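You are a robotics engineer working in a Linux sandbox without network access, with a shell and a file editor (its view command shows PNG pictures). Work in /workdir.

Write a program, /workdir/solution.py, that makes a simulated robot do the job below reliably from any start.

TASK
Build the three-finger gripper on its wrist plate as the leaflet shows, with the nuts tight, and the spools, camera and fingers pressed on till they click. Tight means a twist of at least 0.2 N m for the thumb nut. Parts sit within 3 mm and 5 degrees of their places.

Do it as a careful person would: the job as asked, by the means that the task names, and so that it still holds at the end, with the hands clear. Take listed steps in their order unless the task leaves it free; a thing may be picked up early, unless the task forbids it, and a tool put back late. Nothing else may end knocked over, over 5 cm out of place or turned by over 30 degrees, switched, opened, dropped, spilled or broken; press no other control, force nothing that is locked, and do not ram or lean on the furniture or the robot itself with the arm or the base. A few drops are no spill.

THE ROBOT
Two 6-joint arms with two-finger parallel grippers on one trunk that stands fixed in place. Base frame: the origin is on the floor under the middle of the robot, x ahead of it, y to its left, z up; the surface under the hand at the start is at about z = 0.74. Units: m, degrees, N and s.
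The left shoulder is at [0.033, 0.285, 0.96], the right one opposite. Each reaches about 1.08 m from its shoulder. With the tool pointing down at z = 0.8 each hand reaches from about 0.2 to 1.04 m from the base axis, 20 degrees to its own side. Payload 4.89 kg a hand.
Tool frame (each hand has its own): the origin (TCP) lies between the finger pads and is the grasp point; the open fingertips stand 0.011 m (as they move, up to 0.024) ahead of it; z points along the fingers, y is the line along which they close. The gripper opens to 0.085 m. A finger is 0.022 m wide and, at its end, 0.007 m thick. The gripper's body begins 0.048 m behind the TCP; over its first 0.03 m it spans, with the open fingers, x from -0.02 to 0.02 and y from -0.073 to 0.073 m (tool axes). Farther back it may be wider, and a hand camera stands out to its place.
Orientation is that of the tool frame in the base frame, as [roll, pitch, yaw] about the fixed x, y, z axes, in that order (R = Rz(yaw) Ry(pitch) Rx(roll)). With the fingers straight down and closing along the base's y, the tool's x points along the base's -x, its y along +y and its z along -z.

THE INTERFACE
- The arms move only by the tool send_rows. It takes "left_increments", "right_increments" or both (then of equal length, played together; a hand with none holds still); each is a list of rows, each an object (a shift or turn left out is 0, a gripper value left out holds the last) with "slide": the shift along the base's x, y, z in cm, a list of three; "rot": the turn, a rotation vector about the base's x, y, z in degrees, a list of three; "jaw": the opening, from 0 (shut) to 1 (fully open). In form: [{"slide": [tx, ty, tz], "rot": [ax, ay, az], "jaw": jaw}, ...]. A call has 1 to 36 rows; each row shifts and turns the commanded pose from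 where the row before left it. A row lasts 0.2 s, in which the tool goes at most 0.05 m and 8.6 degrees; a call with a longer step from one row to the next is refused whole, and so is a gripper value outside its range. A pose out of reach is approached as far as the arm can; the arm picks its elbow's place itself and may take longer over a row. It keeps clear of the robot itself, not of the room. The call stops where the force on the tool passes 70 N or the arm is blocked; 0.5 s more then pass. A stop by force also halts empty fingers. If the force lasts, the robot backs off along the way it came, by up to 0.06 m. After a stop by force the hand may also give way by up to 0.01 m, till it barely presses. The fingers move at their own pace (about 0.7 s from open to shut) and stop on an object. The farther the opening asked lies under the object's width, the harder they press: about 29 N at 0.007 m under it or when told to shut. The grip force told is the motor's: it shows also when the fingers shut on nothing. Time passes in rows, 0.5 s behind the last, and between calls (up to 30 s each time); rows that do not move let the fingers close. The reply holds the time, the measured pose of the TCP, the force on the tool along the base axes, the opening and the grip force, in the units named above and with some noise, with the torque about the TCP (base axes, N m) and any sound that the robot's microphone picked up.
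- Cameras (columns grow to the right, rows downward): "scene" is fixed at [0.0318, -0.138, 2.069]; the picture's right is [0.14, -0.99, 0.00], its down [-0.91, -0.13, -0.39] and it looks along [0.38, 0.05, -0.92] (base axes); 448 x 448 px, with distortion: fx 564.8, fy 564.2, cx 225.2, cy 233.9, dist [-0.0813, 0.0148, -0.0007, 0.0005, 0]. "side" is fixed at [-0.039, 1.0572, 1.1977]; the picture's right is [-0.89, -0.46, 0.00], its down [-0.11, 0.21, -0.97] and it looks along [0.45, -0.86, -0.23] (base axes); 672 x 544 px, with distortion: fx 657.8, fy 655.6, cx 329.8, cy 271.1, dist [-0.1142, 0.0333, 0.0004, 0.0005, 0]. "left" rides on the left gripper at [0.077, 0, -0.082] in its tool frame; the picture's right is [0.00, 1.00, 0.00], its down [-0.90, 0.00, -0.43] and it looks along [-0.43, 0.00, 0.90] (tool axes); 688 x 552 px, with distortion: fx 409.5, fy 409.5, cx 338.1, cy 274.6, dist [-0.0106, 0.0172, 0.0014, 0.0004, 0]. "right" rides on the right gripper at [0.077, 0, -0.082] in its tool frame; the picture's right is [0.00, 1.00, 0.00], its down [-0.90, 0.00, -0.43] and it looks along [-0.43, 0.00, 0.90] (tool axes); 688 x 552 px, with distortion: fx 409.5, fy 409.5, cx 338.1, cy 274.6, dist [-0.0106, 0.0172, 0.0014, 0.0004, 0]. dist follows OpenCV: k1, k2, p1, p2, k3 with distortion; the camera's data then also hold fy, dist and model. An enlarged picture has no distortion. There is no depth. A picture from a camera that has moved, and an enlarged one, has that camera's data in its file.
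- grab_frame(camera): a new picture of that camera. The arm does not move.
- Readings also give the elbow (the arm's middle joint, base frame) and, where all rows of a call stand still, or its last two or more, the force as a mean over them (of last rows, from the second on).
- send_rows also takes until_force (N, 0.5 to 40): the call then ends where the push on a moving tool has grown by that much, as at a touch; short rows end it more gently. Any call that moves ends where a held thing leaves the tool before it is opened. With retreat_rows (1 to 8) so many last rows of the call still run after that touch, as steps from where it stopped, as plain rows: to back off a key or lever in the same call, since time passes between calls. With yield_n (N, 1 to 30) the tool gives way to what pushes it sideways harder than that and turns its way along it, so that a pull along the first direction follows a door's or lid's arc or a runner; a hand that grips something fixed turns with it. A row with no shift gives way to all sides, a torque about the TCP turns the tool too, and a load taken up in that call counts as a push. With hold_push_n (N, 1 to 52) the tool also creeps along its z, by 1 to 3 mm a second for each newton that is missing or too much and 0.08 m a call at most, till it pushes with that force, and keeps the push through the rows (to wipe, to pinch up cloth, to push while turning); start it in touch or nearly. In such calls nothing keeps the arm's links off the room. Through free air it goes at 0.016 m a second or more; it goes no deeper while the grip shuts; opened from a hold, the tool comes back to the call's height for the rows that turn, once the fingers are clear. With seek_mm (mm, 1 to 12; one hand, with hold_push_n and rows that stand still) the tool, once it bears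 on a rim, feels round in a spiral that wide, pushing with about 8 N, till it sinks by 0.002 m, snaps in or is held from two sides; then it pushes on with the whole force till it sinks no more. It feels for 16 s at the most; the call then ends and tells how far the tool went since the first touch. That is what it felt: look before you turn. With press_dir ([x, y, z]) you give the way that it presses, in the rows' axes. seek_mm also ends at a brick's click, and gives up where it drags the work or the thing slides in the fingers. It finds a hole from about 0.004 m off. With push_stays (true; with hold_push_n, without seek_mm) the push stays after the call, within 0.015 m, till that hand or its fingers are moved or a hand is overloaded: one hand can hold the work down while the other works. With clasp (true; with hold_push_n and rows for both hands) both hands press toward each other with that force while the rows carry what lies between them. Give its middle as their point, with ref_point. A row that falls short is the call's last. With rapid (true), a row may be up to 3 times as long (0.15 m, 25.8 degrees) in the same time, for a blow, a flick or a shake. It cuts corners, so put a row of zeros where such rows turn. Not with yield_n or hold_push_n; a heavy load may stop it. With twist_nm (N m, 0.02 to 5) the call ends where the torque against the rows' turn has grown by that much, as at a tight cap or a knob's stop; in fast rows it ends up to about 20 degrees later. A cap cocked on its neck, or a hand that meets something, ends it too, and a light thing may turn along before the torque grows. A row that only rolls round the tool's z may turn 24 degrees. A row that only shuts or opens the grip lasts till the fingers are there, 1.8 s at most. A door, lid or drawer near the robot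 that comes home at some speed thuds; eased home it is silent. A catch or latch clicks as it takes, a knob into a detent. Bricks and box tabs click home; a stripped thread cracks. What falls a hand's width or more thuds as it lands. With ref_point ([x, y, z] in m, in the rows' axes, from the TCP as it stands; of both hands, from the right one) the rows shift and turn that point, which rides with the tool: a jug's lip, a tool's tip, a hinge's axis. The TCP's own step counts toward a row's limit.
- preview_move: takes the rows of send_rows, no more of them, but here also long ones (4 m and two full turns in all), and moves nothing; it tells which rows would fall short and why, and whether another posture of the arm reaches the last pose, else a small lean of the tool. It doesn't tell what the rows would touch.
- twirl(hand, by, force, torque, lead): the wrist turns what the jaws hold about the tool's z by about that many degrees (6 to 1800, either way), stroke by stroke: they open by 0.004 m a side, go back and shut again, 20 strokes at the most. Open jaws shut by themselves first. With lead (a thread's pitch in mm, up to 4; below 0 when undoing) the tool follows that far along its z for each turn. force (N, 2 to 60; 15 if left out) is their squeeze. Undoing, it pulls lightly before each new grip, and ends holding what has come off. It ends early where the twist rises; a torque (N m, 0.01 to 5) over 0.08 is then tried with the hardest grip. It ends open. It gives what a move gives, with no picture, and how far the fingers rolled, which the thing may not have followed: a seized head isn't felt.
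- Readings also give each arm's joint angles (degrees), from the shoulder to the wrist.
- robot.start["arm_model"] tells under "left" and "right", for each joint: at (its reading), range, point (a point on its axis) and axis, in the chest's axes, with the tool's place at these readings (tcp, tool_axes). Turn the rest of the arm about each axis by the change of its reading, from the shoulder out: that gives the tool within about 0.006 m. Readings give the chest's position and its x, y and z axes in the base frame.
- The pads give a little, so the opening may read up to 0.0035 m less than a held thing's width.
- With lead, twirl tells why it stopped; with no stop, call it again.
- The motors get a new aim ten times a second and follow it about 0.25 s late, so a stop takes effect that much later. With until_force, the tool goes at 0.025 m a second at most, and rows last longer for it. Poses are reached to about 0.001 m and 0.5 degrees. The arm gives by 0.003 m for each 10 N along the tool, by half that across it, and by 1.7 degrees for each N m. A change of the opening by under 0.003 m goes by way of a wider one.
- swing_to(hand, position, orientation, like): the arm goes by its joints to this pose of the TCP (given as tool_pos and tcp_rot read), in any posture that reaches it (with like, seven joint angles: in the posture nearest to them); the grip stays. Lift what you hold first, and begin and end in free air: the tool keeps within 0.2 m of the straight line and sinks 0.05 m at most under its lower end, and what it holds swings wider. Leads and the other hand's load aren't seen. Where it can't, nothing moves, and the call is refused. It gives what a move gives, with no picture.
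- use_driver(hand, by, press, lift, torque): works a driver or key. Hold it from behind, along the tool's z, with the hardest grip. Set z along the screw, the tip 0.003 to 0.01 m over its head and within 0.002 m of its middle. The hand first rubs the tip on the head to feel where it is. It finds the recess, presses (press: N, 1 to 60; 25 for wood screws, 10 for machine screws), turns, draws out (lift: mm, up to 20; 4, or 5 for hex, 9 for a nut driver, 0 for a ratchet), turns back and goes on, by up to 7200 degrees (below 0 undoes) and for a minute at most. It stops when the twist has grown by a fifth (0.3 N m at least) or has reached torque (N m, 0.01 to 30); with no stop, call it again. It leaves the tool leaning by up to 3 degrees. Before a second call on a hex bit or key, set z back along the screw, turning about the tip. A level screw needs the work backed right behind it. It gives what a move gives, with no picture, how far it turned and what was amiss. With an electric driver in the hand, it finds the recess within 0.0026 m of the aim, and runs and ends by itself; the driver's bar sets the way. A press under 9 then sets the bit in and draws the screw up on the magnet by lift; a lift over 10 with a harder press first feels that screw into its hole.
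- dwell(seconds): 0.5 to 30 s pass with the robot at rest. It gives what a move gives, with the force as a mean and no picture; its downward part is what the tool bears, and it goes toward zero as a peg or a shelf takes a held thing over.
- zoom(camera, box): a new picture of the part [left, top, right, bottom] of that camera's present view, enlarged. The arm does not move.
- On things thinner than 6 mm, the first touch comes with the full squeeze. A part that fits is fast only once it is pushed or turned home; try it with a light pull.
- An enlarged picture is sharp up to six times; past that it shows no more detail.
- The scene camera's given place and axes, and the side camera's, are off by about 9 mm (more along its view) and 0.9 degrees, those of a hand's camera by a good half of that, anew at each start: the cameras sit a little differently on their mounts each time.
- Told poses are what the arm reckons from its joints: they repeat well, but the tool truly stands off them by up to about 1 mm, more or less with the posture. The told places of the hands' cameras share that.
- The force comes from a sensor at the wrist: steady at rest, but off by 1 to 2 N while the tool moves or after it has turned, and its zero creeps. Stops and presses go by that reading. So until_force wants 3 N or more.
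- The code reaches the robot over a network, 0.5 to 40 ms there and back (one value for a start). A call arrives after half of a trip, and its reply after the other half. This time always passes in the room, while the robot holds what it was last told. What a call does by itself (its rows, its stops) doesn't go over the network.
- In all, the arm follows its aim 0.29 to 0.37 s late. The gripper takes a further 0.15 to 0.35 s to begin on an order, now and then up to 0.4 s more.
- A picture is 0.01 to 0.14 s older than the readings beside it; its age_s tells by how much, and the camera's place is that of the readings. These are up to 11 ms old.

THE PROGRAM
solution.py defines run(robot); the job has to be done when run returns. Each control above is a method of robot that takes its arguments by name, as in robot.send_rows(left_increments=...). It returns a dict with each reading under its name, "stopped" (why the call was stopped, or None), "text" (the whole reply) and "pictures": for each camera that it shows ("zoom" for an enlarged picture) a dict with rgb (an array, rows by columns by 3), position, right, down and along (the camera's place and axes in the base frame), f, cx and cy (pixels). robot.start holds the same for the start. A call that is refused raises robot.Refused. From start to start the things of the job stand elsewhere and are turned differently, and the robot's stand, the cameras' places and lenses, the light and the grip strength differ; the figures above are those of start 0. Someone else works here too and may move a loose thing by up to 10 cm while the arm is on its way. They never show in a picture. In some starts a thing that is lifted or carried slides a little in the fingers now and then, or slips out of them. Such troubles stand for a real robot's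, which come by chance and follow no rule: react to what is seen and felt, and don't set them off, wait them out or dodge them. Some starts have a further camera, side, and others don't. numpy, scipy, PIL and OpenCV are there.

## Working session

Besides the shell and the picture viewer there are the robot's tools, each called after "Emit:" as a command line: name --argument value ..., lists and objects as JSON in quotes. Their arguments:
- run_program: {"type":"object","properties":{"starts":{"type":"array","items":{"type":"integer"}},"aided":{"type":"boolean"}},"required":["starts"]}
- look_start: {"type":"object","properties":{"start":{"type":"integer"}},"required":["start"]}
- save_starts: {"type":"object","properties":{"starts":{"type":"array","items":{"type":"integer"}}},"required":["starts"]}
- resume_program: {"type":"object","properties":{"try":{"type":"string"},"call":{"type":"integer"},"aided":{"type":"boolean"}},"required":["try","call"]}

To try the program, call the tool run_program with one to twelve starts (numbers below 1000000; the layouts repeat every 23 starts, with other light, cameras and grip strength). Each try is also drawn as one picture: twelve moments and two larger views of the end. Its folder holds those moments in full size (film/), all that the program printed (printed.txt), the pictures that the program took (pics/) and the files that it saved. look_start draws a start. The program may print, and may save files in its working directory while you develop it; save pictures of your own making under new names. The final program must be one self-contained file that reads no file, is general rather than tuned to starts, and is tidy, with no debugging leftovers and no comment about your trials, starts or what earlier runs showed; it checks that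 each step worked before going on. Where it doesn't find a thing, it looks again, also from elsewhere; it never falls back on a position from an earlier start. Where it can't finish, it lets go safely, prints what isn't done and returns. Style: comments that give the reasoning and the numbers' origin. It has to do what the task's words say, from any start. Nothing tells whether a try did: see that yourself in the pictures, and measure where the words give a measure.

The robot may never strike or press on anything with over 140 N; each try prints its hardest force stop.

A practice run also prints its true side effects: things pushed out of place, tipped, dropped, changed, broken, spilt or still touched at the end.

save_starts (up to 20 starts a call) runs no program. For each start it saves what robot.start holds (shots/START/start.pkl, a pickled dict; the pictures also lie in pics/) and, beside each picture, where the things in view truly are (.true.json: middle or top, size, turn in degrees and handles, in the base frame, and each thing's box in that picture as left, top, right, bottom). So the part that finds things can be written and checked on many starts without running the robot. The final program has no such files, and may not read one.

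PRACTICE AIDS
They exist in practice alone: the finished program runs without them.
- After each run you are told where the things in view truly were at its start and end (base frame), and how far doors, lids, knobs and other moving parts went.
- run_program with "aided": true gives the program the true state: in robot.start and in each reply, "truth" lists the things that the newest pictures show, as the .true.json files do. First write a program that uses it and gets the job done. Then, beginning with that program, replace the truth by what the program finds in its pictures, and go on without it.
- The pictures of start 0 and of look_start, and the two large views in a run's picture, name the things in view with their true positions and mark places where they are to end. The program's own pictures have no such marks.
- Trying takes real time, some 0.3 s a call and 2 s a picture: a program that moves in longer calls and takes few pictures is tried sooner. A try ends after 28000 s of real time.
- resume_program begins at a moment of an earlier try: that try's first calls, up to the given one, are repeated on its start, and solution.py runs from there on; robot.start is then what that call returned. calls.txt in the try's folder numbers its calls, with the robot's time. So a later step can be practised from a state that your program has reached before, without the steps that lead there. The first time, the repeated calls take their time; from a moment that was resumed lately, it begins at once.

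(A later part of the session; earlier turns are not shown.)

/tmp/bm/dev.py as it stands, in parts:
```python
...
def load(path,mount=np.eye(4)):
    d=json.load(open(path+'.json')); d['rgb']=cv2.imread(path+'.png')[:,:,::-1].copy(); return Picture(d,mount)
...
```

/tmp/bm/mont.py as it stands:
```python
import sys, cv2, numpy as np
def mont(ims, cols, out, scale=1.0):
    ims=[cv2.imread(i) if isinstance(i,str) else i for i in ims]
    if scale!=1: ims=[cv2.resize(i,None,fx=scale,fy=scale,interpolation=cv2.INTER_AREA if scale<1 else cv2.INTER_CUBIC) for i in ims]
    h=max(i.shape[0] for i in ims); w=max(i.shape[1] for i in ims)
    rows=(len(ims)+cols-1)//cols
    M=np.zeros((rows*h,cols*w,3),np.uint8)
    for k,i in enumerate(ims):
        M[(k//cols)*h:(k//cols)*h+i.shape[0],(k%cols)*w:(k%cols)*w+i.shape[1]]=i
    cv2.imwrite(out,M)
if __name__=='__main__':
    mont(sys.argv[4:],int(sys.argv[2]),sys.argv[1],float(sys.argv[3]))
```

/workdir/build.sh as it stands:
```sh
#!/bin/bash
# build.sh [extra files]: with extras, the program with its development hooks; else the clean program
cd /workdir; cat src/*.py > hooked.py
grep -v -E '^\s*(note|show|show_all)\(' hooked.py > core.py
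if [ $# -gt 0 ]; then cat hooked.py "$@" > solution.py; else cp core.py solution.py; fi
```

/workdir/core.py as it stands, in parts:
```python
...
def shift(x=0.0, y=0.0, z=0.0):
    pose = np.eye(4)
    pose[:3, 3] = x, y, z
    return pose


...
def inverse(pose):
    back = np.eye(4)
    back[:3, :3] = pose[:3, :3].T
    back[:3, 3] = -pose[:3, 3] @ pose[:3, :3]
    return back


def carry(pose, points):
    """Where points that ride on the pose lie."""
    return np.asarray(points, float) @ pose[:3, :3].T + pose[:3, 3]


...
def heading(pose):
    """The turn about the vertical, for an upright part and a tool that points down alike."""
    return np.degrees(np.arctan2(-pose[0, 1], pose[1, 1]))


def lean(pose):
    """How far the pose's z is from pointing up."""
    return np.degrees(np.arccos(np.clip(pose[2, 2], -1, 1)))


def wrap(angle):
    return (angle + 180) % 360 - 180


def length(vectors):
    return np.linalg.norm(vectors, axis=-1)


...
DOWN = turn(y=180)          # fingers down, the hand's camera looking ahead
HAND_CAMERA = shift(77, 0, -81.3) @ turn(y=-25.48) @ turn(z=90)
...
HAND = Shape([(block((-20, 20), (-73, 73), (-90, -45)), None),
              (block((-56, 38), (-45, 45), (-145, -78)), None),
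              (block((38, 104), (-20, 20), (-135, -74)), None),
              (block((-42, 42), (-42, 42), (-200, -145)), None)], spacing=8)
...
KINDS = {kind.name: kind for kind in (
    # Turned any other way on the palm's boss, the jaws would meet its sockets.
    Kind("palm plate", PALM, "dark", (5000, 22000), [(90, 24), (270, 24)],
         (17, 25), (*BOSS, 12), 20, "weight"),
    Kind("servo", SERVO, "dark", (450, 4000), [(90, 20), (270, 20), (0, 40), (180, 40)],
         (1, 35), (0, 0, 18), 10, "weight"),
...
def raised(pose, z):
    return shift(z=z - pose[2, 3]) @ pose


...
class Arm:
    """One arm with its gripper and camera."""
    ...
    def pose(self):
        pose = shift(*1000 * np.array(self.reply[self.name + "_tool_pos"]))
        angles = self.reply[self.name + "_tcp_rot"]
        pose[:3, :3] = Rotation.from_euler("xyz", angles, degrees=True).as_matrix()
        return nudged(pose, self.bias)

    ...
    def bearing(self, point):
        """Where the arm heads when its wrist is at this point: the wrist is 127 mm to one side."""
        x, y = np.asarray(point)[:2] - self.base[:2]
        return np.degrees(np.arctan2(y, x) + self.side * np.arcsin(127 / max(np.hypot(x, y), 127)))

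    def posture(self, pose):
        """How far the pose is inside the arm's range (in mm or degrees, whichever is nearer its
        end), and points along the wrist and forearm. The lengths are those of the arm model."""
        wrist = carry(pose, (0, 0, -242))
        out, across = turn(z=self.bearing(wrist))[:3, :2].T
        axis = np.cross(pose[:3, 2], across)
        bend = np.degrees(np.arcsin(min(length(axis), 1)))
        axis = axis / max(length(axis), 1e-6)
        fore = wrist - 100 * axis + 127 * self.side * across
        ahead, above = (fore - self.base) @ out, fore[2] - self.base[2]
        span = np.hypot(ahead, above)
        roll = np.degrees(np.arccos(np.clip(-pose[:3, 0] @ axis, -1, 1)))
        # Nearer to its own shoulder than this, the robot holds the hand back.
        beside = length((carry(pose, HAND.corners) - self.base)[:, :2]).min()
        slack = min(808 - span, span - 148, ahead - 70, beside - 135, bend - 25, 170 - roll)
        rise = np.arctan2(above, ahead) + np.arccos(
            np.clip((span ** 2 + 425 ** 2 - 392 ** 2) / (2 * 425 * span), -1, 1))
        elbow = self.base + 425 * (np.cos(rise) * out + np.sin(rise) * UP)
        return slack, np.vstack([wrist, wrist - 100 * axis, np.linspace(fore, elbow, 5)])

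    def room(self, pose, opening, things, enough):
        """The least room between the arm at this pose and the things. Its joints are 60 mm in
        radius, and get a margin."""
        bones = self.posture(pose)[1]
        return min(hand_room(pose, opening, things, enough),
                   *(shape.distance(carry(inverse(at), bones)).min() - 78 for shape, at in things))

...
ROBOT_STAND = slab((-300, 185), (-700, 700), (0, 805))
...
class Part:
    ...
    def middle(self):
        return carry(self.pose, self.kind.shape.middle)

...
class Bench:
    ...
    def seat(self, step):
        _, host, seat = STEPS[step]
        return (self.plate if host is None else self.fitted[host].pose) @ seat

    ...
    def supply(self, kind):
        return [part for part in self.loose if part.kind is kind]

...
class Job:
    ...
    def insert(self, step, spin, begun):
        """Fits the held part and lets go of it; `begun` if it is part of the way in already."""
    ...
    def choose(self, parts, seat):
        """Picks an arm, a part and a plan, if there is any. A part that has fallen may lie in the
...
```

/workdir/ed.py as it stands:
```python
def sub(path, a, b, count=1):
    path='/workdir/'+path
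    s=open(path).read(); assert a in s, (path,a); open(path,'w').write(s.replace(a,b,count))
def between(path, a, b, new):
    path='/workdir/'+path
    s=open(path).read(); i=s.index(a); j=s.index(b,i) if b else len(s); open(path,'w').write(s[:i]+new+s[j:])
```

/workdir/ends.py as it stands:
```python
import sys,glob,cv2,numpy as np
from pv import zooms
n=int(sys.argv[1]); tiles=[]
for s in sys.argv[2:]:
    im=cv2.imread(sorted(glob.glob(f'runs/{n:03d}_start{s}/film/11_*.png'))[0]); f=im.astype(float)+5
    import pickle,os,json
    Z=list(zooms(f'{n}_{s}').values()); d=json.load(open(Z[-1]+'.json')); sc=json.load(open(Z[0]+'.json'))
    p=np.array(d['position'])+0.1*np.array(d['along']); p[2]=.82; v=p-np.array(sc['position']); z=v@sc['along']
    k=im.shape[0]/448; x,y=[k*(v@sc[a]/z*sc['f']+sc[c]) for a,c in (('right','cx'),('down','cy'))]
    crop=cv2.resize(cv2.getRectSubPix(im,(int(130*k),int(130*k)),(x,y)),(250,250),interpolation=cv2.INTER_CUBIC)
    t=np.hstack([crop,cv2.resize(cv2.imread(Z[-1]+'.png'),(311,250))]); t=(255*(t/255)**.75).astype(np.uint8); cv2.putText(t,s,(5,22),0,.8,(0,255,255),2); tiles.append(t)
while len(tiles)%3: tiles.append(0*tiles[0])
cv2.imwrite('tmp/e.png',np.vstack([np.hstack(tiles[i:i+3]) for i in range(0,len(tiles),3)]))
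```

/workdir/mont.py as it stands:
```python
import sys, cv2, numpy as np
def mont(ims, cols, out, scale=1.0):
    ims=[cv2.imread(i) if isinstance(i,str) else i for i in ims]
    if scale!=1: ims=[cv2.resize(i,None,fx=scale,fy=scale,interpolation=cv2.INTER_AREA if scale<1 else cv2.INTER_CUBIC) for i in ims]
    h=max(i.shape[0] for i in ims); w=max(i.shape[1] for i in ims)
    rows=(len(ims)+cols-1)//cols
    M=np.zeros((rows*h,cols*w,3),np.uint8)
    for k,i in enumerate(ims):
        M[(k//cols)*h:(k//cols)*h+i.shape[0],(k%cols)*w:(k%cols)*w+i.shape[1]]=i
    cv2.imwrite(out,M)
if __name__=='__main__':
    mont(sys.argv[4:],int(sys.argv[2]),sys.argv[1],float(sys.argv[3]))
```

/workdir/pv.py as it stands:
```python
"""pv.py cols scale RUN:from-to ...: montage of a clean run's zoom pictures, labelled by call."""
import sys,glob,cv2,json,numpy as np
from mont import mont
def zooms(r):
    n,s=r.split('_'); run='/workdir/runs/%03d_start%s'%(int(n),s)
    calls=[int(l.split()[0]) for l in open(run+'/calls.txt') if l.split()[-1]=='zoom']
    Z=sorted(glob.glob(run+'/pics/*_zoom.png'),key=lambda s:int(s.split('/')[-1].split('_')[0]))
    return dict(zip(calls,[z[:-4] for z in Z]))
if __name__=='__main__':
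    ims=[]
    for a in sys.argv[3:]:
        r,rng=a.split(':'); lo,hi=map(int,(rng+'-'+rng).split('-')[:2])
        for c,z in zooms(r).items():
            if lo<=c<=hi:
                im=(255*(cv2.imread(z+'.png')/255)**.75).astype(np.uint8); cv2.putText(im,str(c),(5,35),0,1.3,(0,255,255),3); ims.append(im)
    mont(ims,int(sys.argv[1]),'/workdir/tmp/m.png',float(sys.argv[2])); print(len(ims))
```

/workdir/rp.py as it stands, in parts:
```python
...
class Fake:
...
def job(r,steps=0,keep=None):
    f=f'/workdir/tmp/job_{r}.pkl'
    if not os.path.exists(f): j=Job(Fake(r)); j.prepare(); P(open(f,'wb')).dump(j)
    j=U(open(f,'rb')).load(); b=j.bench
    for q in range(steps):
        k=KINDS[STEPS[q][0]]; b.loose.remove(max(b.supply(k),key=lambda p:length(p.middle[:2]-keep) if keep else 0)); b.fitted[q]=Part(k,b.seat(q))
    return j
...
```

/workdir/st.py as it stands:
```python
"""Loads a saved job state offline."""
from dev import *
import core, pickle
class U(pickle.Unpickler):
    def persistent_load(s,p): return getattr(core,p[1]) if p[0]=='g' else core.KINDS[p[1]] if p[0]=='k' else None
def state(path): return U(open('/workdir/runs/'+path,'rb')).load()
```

View /workdir/tmp/e.png

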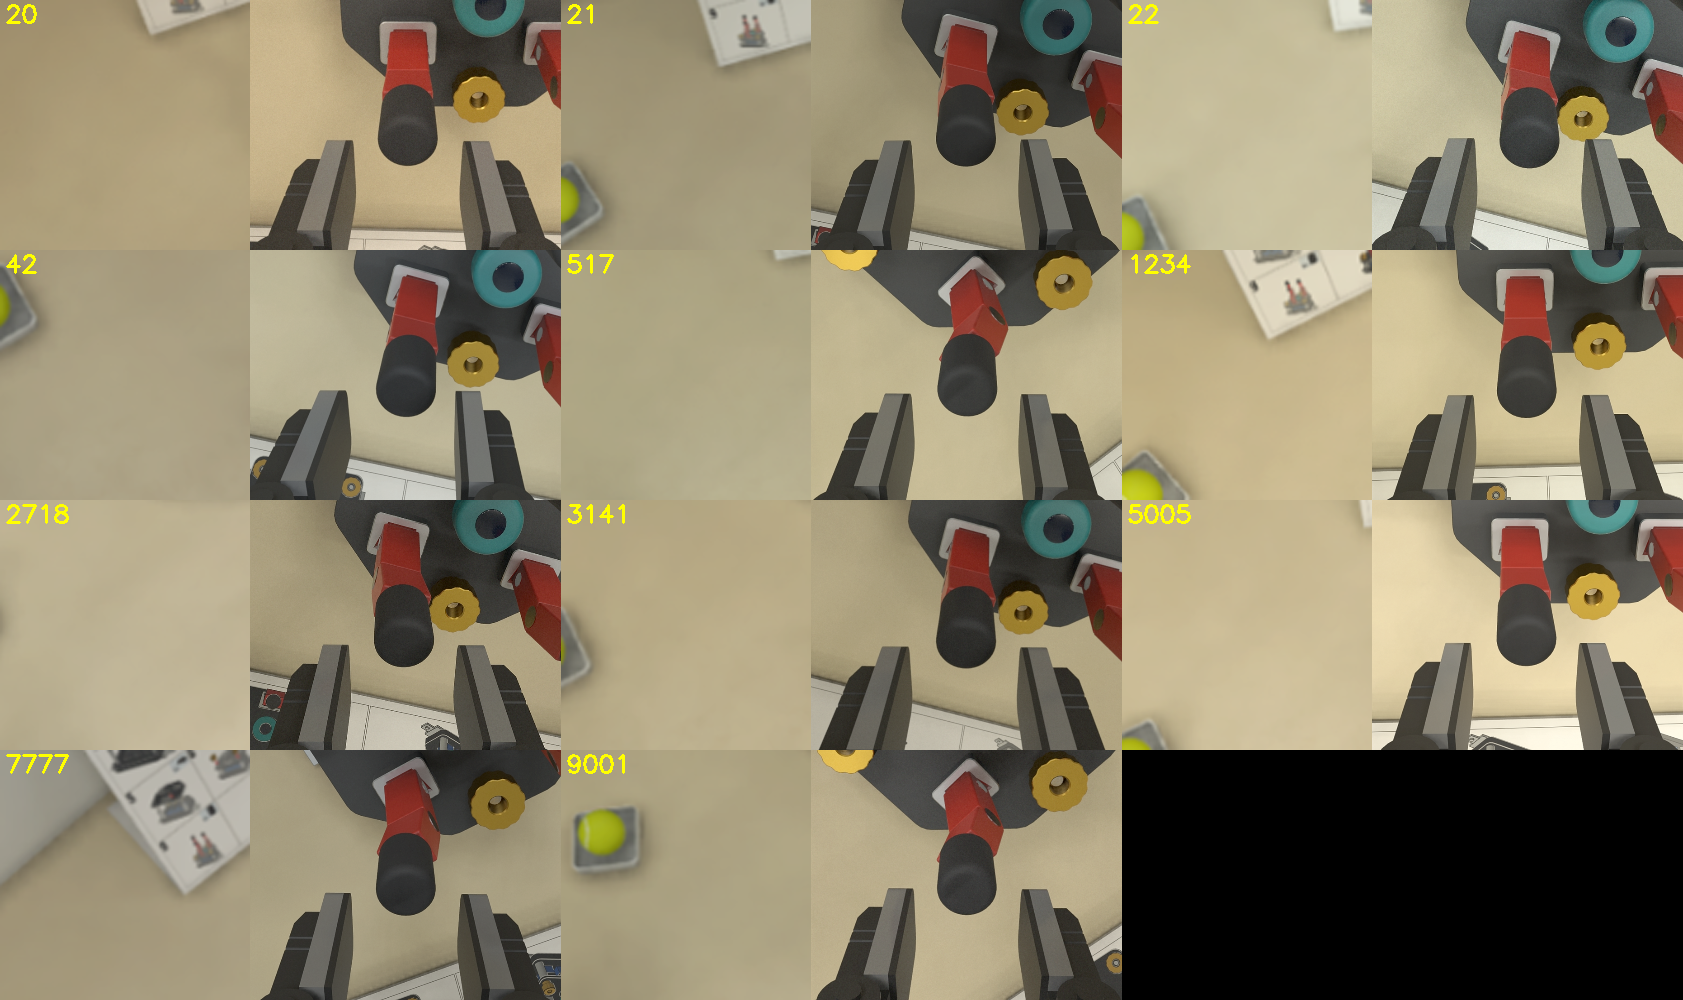

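```bash
cd /workdir && python -c "
import cv2; print(cv2.imread('/workdir/runs/025_start20/film/11_1267s.png').shape)"; python - <<'EOF'
import sys; sys.path.insert(0,'/workdir')
from ed import *
sub('ends.py',"im=cv2.imread(sorted(glob.glob(f'runs/{n:03d}_start{s}/film/11_*.png'))[0]); f=im.astype(float)+5","im=cv2.imread(sorted(glob.glob(f'runs/{n:03d}_start{s}/film/11_*.png'))[0]); o=(im.shape[1]-im.shape[0])//2; im=im[:,o:o+im.shape[0]].copy()")
EOF
python ends.py 25 20 21 22 42 517 1234 2718 3141 5005 7777 9001; python pv.py 6 0.4 25_3141:186-192 25_3141:212-222 25_3141:229-236 25_3141:255-265 25_1234:158-190
```

```text
(400, 640, 3)
14
```

View /workdir/tmp/e.png

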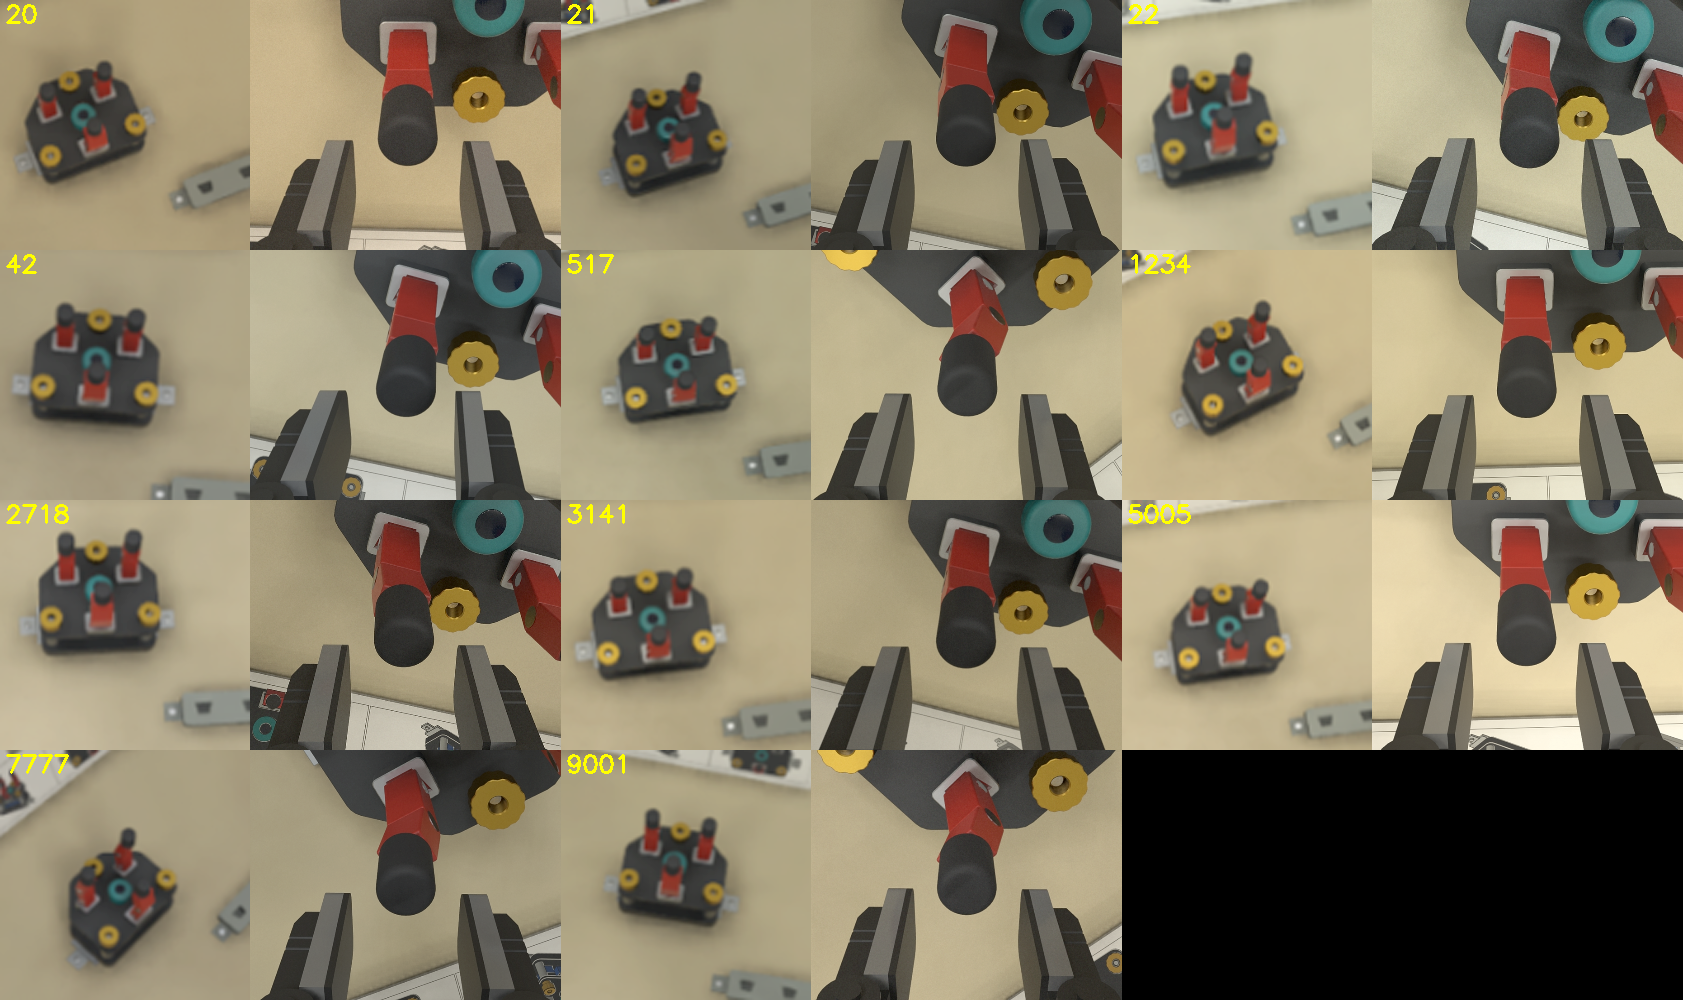

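View /workdir/tmp/m.png

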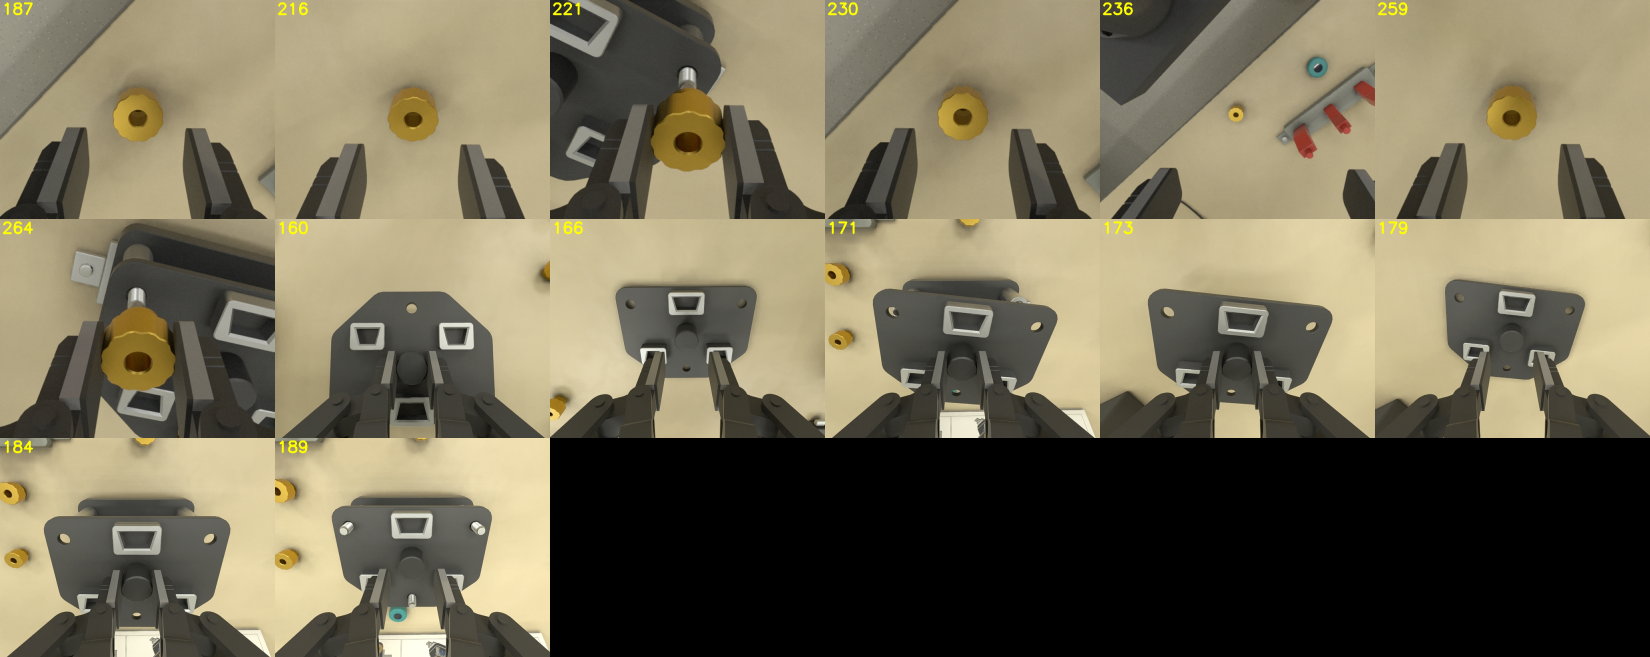

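```bash
cd /workdir && cat > /tmp/t12.py <<'EOF'
import sys; sys.path.insert(0,'/workdir')
from rp import *
import glob
R=[]
for run in sorted(glob.glob('runs/025_*')+glob.glob('runs/022_*')):
    r='%d_%s'%(int(run[5:8]),run.split('start')[1]); a=Arm(Fake('25_32'),'right'); L=[l.split() for l in open(run+'/calls.txt')]
    for c,z in zooms(r).items():
        d=json.load(open(z+'.json')); T=shift(*1000*np.array(d['position'])); T[:3,:3]=np.array([d['right'],d['down'],d['along']]).T; t=T@inverse(HAND_CAMERA)
        if t[2,3]<830 and length((t[:3,3]-a.base)[:2])<330:
            g=raised(t,772); R.append((length((carry(g,HAND.corners)-a.base)[:,:2]).min(),r,c,t[:2,3].round(),round(wrap(heading(t)-a.bearing(t[:3,3]))),round(a.posture(g)[0]),round(a.room(g,36,[ROBOT_STAND],99)),round(carry(g,HAND.corners)[:,0].min()),round(lean(t@DOWN))))
for x in sorted(R,key=lambda x:x[0])[:22]: print(round(x[0]),*x[1:])
EOF
OMP_NUM_THREADS=2 timeout 100 python /tmp/t12.py; sed -n 186,193p runs/025_start3141/calls.txt;  sed -n 258,263p runs/025_start3141/calls.txt
```

```text
146 22_404 211 [ 292. -455.] 8 11 46 206 10
146 25_3141 248 [ 292. -453.] 33 11 47 201 10
148 25_517 202 [ 279. -329.] 10 13 45 190 10
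153 22_14 179 [ 294. -406.] -1 8 48 207 10
154 22_404 168 [ 291. -454.] -4 4 41 213 10
154 25_3141 187 [ 290. -454.] -4 6 40 213 10
155 25_5005 181 [ 297. -406.] -1 12 48 210 10
155 25_3141 230 [ 292. -454.] -4 6 42 215 10
156 22_303 207 [ 249. -280.] -4 8 41 160 10
156 25_2718 318 [ 249. -280.] -4 8 41 160 10
161 22_17 199 [ 311. -447.] 21 26 49 220 10
168 25_22 226 [ 316. -387.] 52 32 51 228 10
181 25_2718 271 [ 341. -450.] 3 15 51 241 1
181 22_303 179 [ 341. -449.] 3 14 51 241 0
207 25_21 110 [ 312. -239.] 3 44 36 207 0
211 22_303 34 [ 265. -224.] -23 13 35 159 1
211 25_2718 34 [ 265. -224.] -23 15 36 160 0
213 22_404 237 [ 318. -306.] -27 14 36 218 0
213 25_3141 273 [ 318. -306.] -27 13 36 218 0
216 22_17 34 [ 293. -202.] 44 52 29 219 1
222 22_17 210 [ 367. -534.] 28 60 71 261 0
223 22_404 222 [ 367. -534.] 28 63 72 262 0
186 520.5 s send_rows
187 520.6 s zoom
188 521.6 s send_rows
189 524.0 s send_rows
190 524.9 s send_rows
191 525.7 s send_rows
192 528.1 s send_rows
193 528.2 s zoom
258 891.7 s send_rows
259 891.7 s zoom
260 892.7 s send_rows
261 894.9 s send_rows
262 896.7 s send_rows
263 900.5 s send_rows
```

```bash
cd /workdir && sed -i 's/span - 148/span - 151/' src/f_arm.py && ./build.sh && OMP_NUM_THREADS=2 timeout 100 python /tmp/t12.py | head -10; awk 'length>100' solution.py; grep -n -i -E "note\(|show\(|open\(|pickle|truth|start [0-9]|trial[s]? showed|earlier" solution.py; diff tmp/clean_v1.py solution.py | grep '^>' | cut -c3- | sed -n 1,200p; cat > /tmp/t13.py <<'EOF'
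import sys; sys.path.insert(0,'/workdir')
from rp import *
for r in sys.argv[1:]:
    j=job(r,10); b=j.bench; k=KINDS['thumb nut']
    for p in b.supply(k):
        if p.middle[0]<320:
            pl=j.choose([p],b.seat(10)); print(r,p.middle.round(),pl and (pl[0].name,round(pl[0].posture(p.pose@pl[2])[0]),round(lean(p.pose@pl[2]@DOWN)),pl[1] is p))
EOF
(OMP_NUM_THREADS=1 timeout 200 python /tmp/t13.py 25_3141 & OMP_NUM_THREADS=1 timeout 200 python /tmp/t13.py 25_2718; wait); cmp core.py solution.py
```

```text
146 22_404 211 [ 292. -455.] 8 8 46 206 10
146 25_3141 248 [ 292. -453.] 33 11 47 201 10
148 25_517 202 [ 279. -329.] 10 11 45 190 10
153 22_14 179 [ 294. -406.] -1 5 48 207 10
154 22_404 168 [ 291. -454.] -4 1 41 213 10
154 25_3141 187 [ 290. -454.] -4 3 40 213 10
155 25_5005 181 [ 297. -406.] -1 9 48 210 10
155 25_3141 230 [ 292. -454.] -4 3 42 215 10
156 22_303 207 [ 249. -280.] -4 5 41 160 10
156 25_2718 318 [ 249. -280.] -4 5 41 160 10
def lowest_tip(tool, opening):
    return min(carry(pose, PAD.corners)[:, 2].min() for _, pose in jaw_bodies(tool, opening))


        # Of an upright steel part, only the top has its tone.
        level = middle[2] + (tone == "pale") * abs(pose[2, 2]) * shape.height / 2
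        visible = ((floor > 0) & (floor < max(level, TABLE))).astype(np.float32)
        # The camera may be told to sit off its usual place, by more than the readings' 1 mm error.
        off = carry(inverse(self.pose @ HAND_CAMERA), 1000 * np.array(self.lens["position"]))
        self.camera = HAND_CAMERA @ shift(*off * (abs(off) > 1.2))
        self.asked, self.gripping = self.opening, False
        self.heard, self.wood = "", None
        slack = min(808 - span, span - 151, ahead - 70, beside - 135, bend - 25, 170 - roll)
        # A part that slips out as a call ends is not reported, but the jaws close up.
        emptied = self.gripping and self.opening < self.asked + 2
        if emptied or "left the tool" in why:
            self.gripping &= not emptied
                rows[0]["jaw"] = min(opening / FULL_OPENING, 1.0)
                self.asked, self.gripping = opening, False
    def grip(self, width):
        self.open_to(width - 8)         # 7 mm under its width gives the full squeeze
        if abs(self.opening - width) > 2.5:
            raise Setback("the fingers did not close on it")
        self.gripping = True

    def twirl(self, lead, torque):
        """Screws in by about three turns, and ends with open jaws. Returns why it stopped."""
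        self.asked, self.gripping = None, False
        return self.call("twirl", hand=self.name, by=1800, lead=lead, torque=torque)

        seen = carry(inverse(self.pose @ self.camera @ self.mount), point)
        tool = picture.told @ inverse(self.camera)
        # The mount errs most along the view, so the fit is begun from several depths.
                            depth * np.eye(21)[2]) for depth in (-24, -12, 0, 12, 24)),
        takes -= [6 * np.mean(~in_sight((part.pose @ grip @ arm.camera)[:3, 3] + 45 * UP, points,
    def plan_shove(self, arm, part, things):
        """The best way for this arm to push a part 30 mm along or away from what it lies against,
        with the back of its shut jaws: its merit, and the tool's first and last poses."""
        shape, options = part.kind.shape, []
        corners = carry(part.pose, shape.corners)
        for yaw in range(0, 360, 10):
            way = turn(z=yaw)[:3, 1]
            gaps = [gap([(shape, shift(*far * way) @ part.pose)], things) for far in (0, 15, 30)]
            if min(gaps[1:]) < min(gaps[0], 0) - 2:
                continue
            rear = min((corners - part.middle) @ way) - 10      # a jaw is 7 to 14 mm thick
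            for flip, pitch, aside in itertools.product((0, 180), range(-45, 46, 15),
                                                        range(-20, 21, 4)):
                tool = (shift(*part.middle) @ turn(z=yaw + flip) @ shift(aside) @ turn(y=pitch)
                        @ shift(z=tip_ahead(0)) @ DOWN)
                tool = shift(z=corners[:, 2].min() + 4.5 - lowest_tip(tool, 0)) @ tool
                bite = -gap(jaw_bodies(tool, 0), [part.body], 0)
                if bite > 2.5:
                    options.append((gaps[2] / 2 + min(bite, 6) - abs(aside) / 8 - (pitch / 35) ** 2,
                                    [shift(*(rear + far) * way) @ tool for far in (-9, 10, 30)]))
        for merit, path in ranked(options):
            if all(self.ease(arm, tool, 0, things) > -np.inf for tool in path):
                return merit, path[0], path[-1]
        return -np.inf, None, None

        """Grips a part. With `lift`, it is also gently drawn free if need be."""
        back = shift(*out * (top + CLEARANCE - lowest_tip(tool, width)) / out[2])
        bench.loose = [other for other in bench.loose if other not in same]
        if same and same[0] is not part:
            pose = same[0].pose
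        else:
            # It lies, shows against something else or has been knocked, so its edges must tell.
            pose, support = fit([picture], *part.body, [1.5, 1.5, 0, 0, 0, 2], 0,
            examined = same and (len(self.tried) > 1 or not part.standing)
            if support < (0.4 if examined else 0.75):
            arm.grip(width)
        if not lift:
            return
        # A part that has fallen, or is close to something, may be wedged in.
        aside = self.way_aside() if gap([(kind.shape, pose)], [TABLE_TOP]) < 1.5 else np.zeros(3)
        free = shift(*aside) @ arm.pose
        if (aside.any() or not part.standing) and arm.follow(
                line(arm.pose, free, 5) + [free] * 2 + line(free, back @ free, 5), until_force=12):
    def way_aside(self):
        """The least shift, just off the table, after which the held part can go straight up. It
        may reach under the rim of the wrist plate, which overhangs its clamp."""
        arm, things = self.arm, self.bench.obstacles()
        shape, pose = self.held.kind.shape, arm.pose @ self.held.pose
        rings = [layers(circle(radius, corners=24), 1) for radius in range(3, 46, 3)]
        for way in np.vstack([np.zeros(3)] + rings):
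            if all(gap([(shape, shift(*way + z * UP) @ pose)], things, 2.5) >= 2.5
                   for z in (10, 0, 20, 30)):
                if arm.room(shift(*way) @ arm.pose, arm.opening, things, 1) >= 1:
                    return way
        return np.zeros(3)

        if arm.gripping:
    def dislodge(self, parts):
        """Shoves one of these parts, none of which can be gripped. They may also have been seen
        wrongly, so they are looked for afresh in any case."""
        plan = self.best_plan(parts, self.plan_shove)
        self.stumped += 1
        try:
            if not plan:
                raise Setback("the jaws cannot get at it" if parts else "it is nowhere to be seen")
            arm, part, first, last = plan
            self.use(arm)
            self.travel(shift(z=55) @ first, 0)
        finally:
            self.bench.loose = [other for other in self.bench.loose if other not in parts]
        self.last_seen = part.middle
        if not arm.move(first, 4, until_force=6):
            arm.move(last, 2, until_force=8)
        arm.move(shift(*(first - last)[:3, 3] / 10) @ arm.pose)
        arm.move(shift(z=55) @ arm.pose)

        for attempt in range(4):
                # An early touch may be on something unseen; if it recurs, the part hangs askew.
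                if arm.pose[2, 3] < tool[2, 3] + 8 or attempt:
        # The nut has six and a half turns to go, and doesn't always keep up with the fingers.
            why = arm.twirl(PITCH, asked)
        """The loose parts without which the jaws would get at one of these. A finger is taken out
        of its rack for that only after two shoves in vain."""
        movable = [other for other in self.bench.loose
                   if self.stumped >= 2 or not (other.kind.top_heavy and other.standing)]
        bare = self.bench.obstacles(*movable, *parts)
        return [other for other in movable
        """Picks an arm, a part and a plan, if there is any. A part that has fallen may lie in the
        way, so it comes first."""
        return None
        plan = self.choose(bench.supply(kind), seat)
        if not plan:
            return self.dislodge(bench.supply(kind))
        arm, part, grip, width, spin = plan
            if self.held and (isinstance(why, Dropped) or not self.arm.gripping):
            if self.stumped == 5 or self.misses[kind] > 3:
25_3141 [ 289. -452.  751.] ('right', 7, 10, True)
25_2718 [ 246. -281.  751.] ('right', 8, 10, True)
25_2718 [ 315. -147.  751.] ('right', 65, 0, True)
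```

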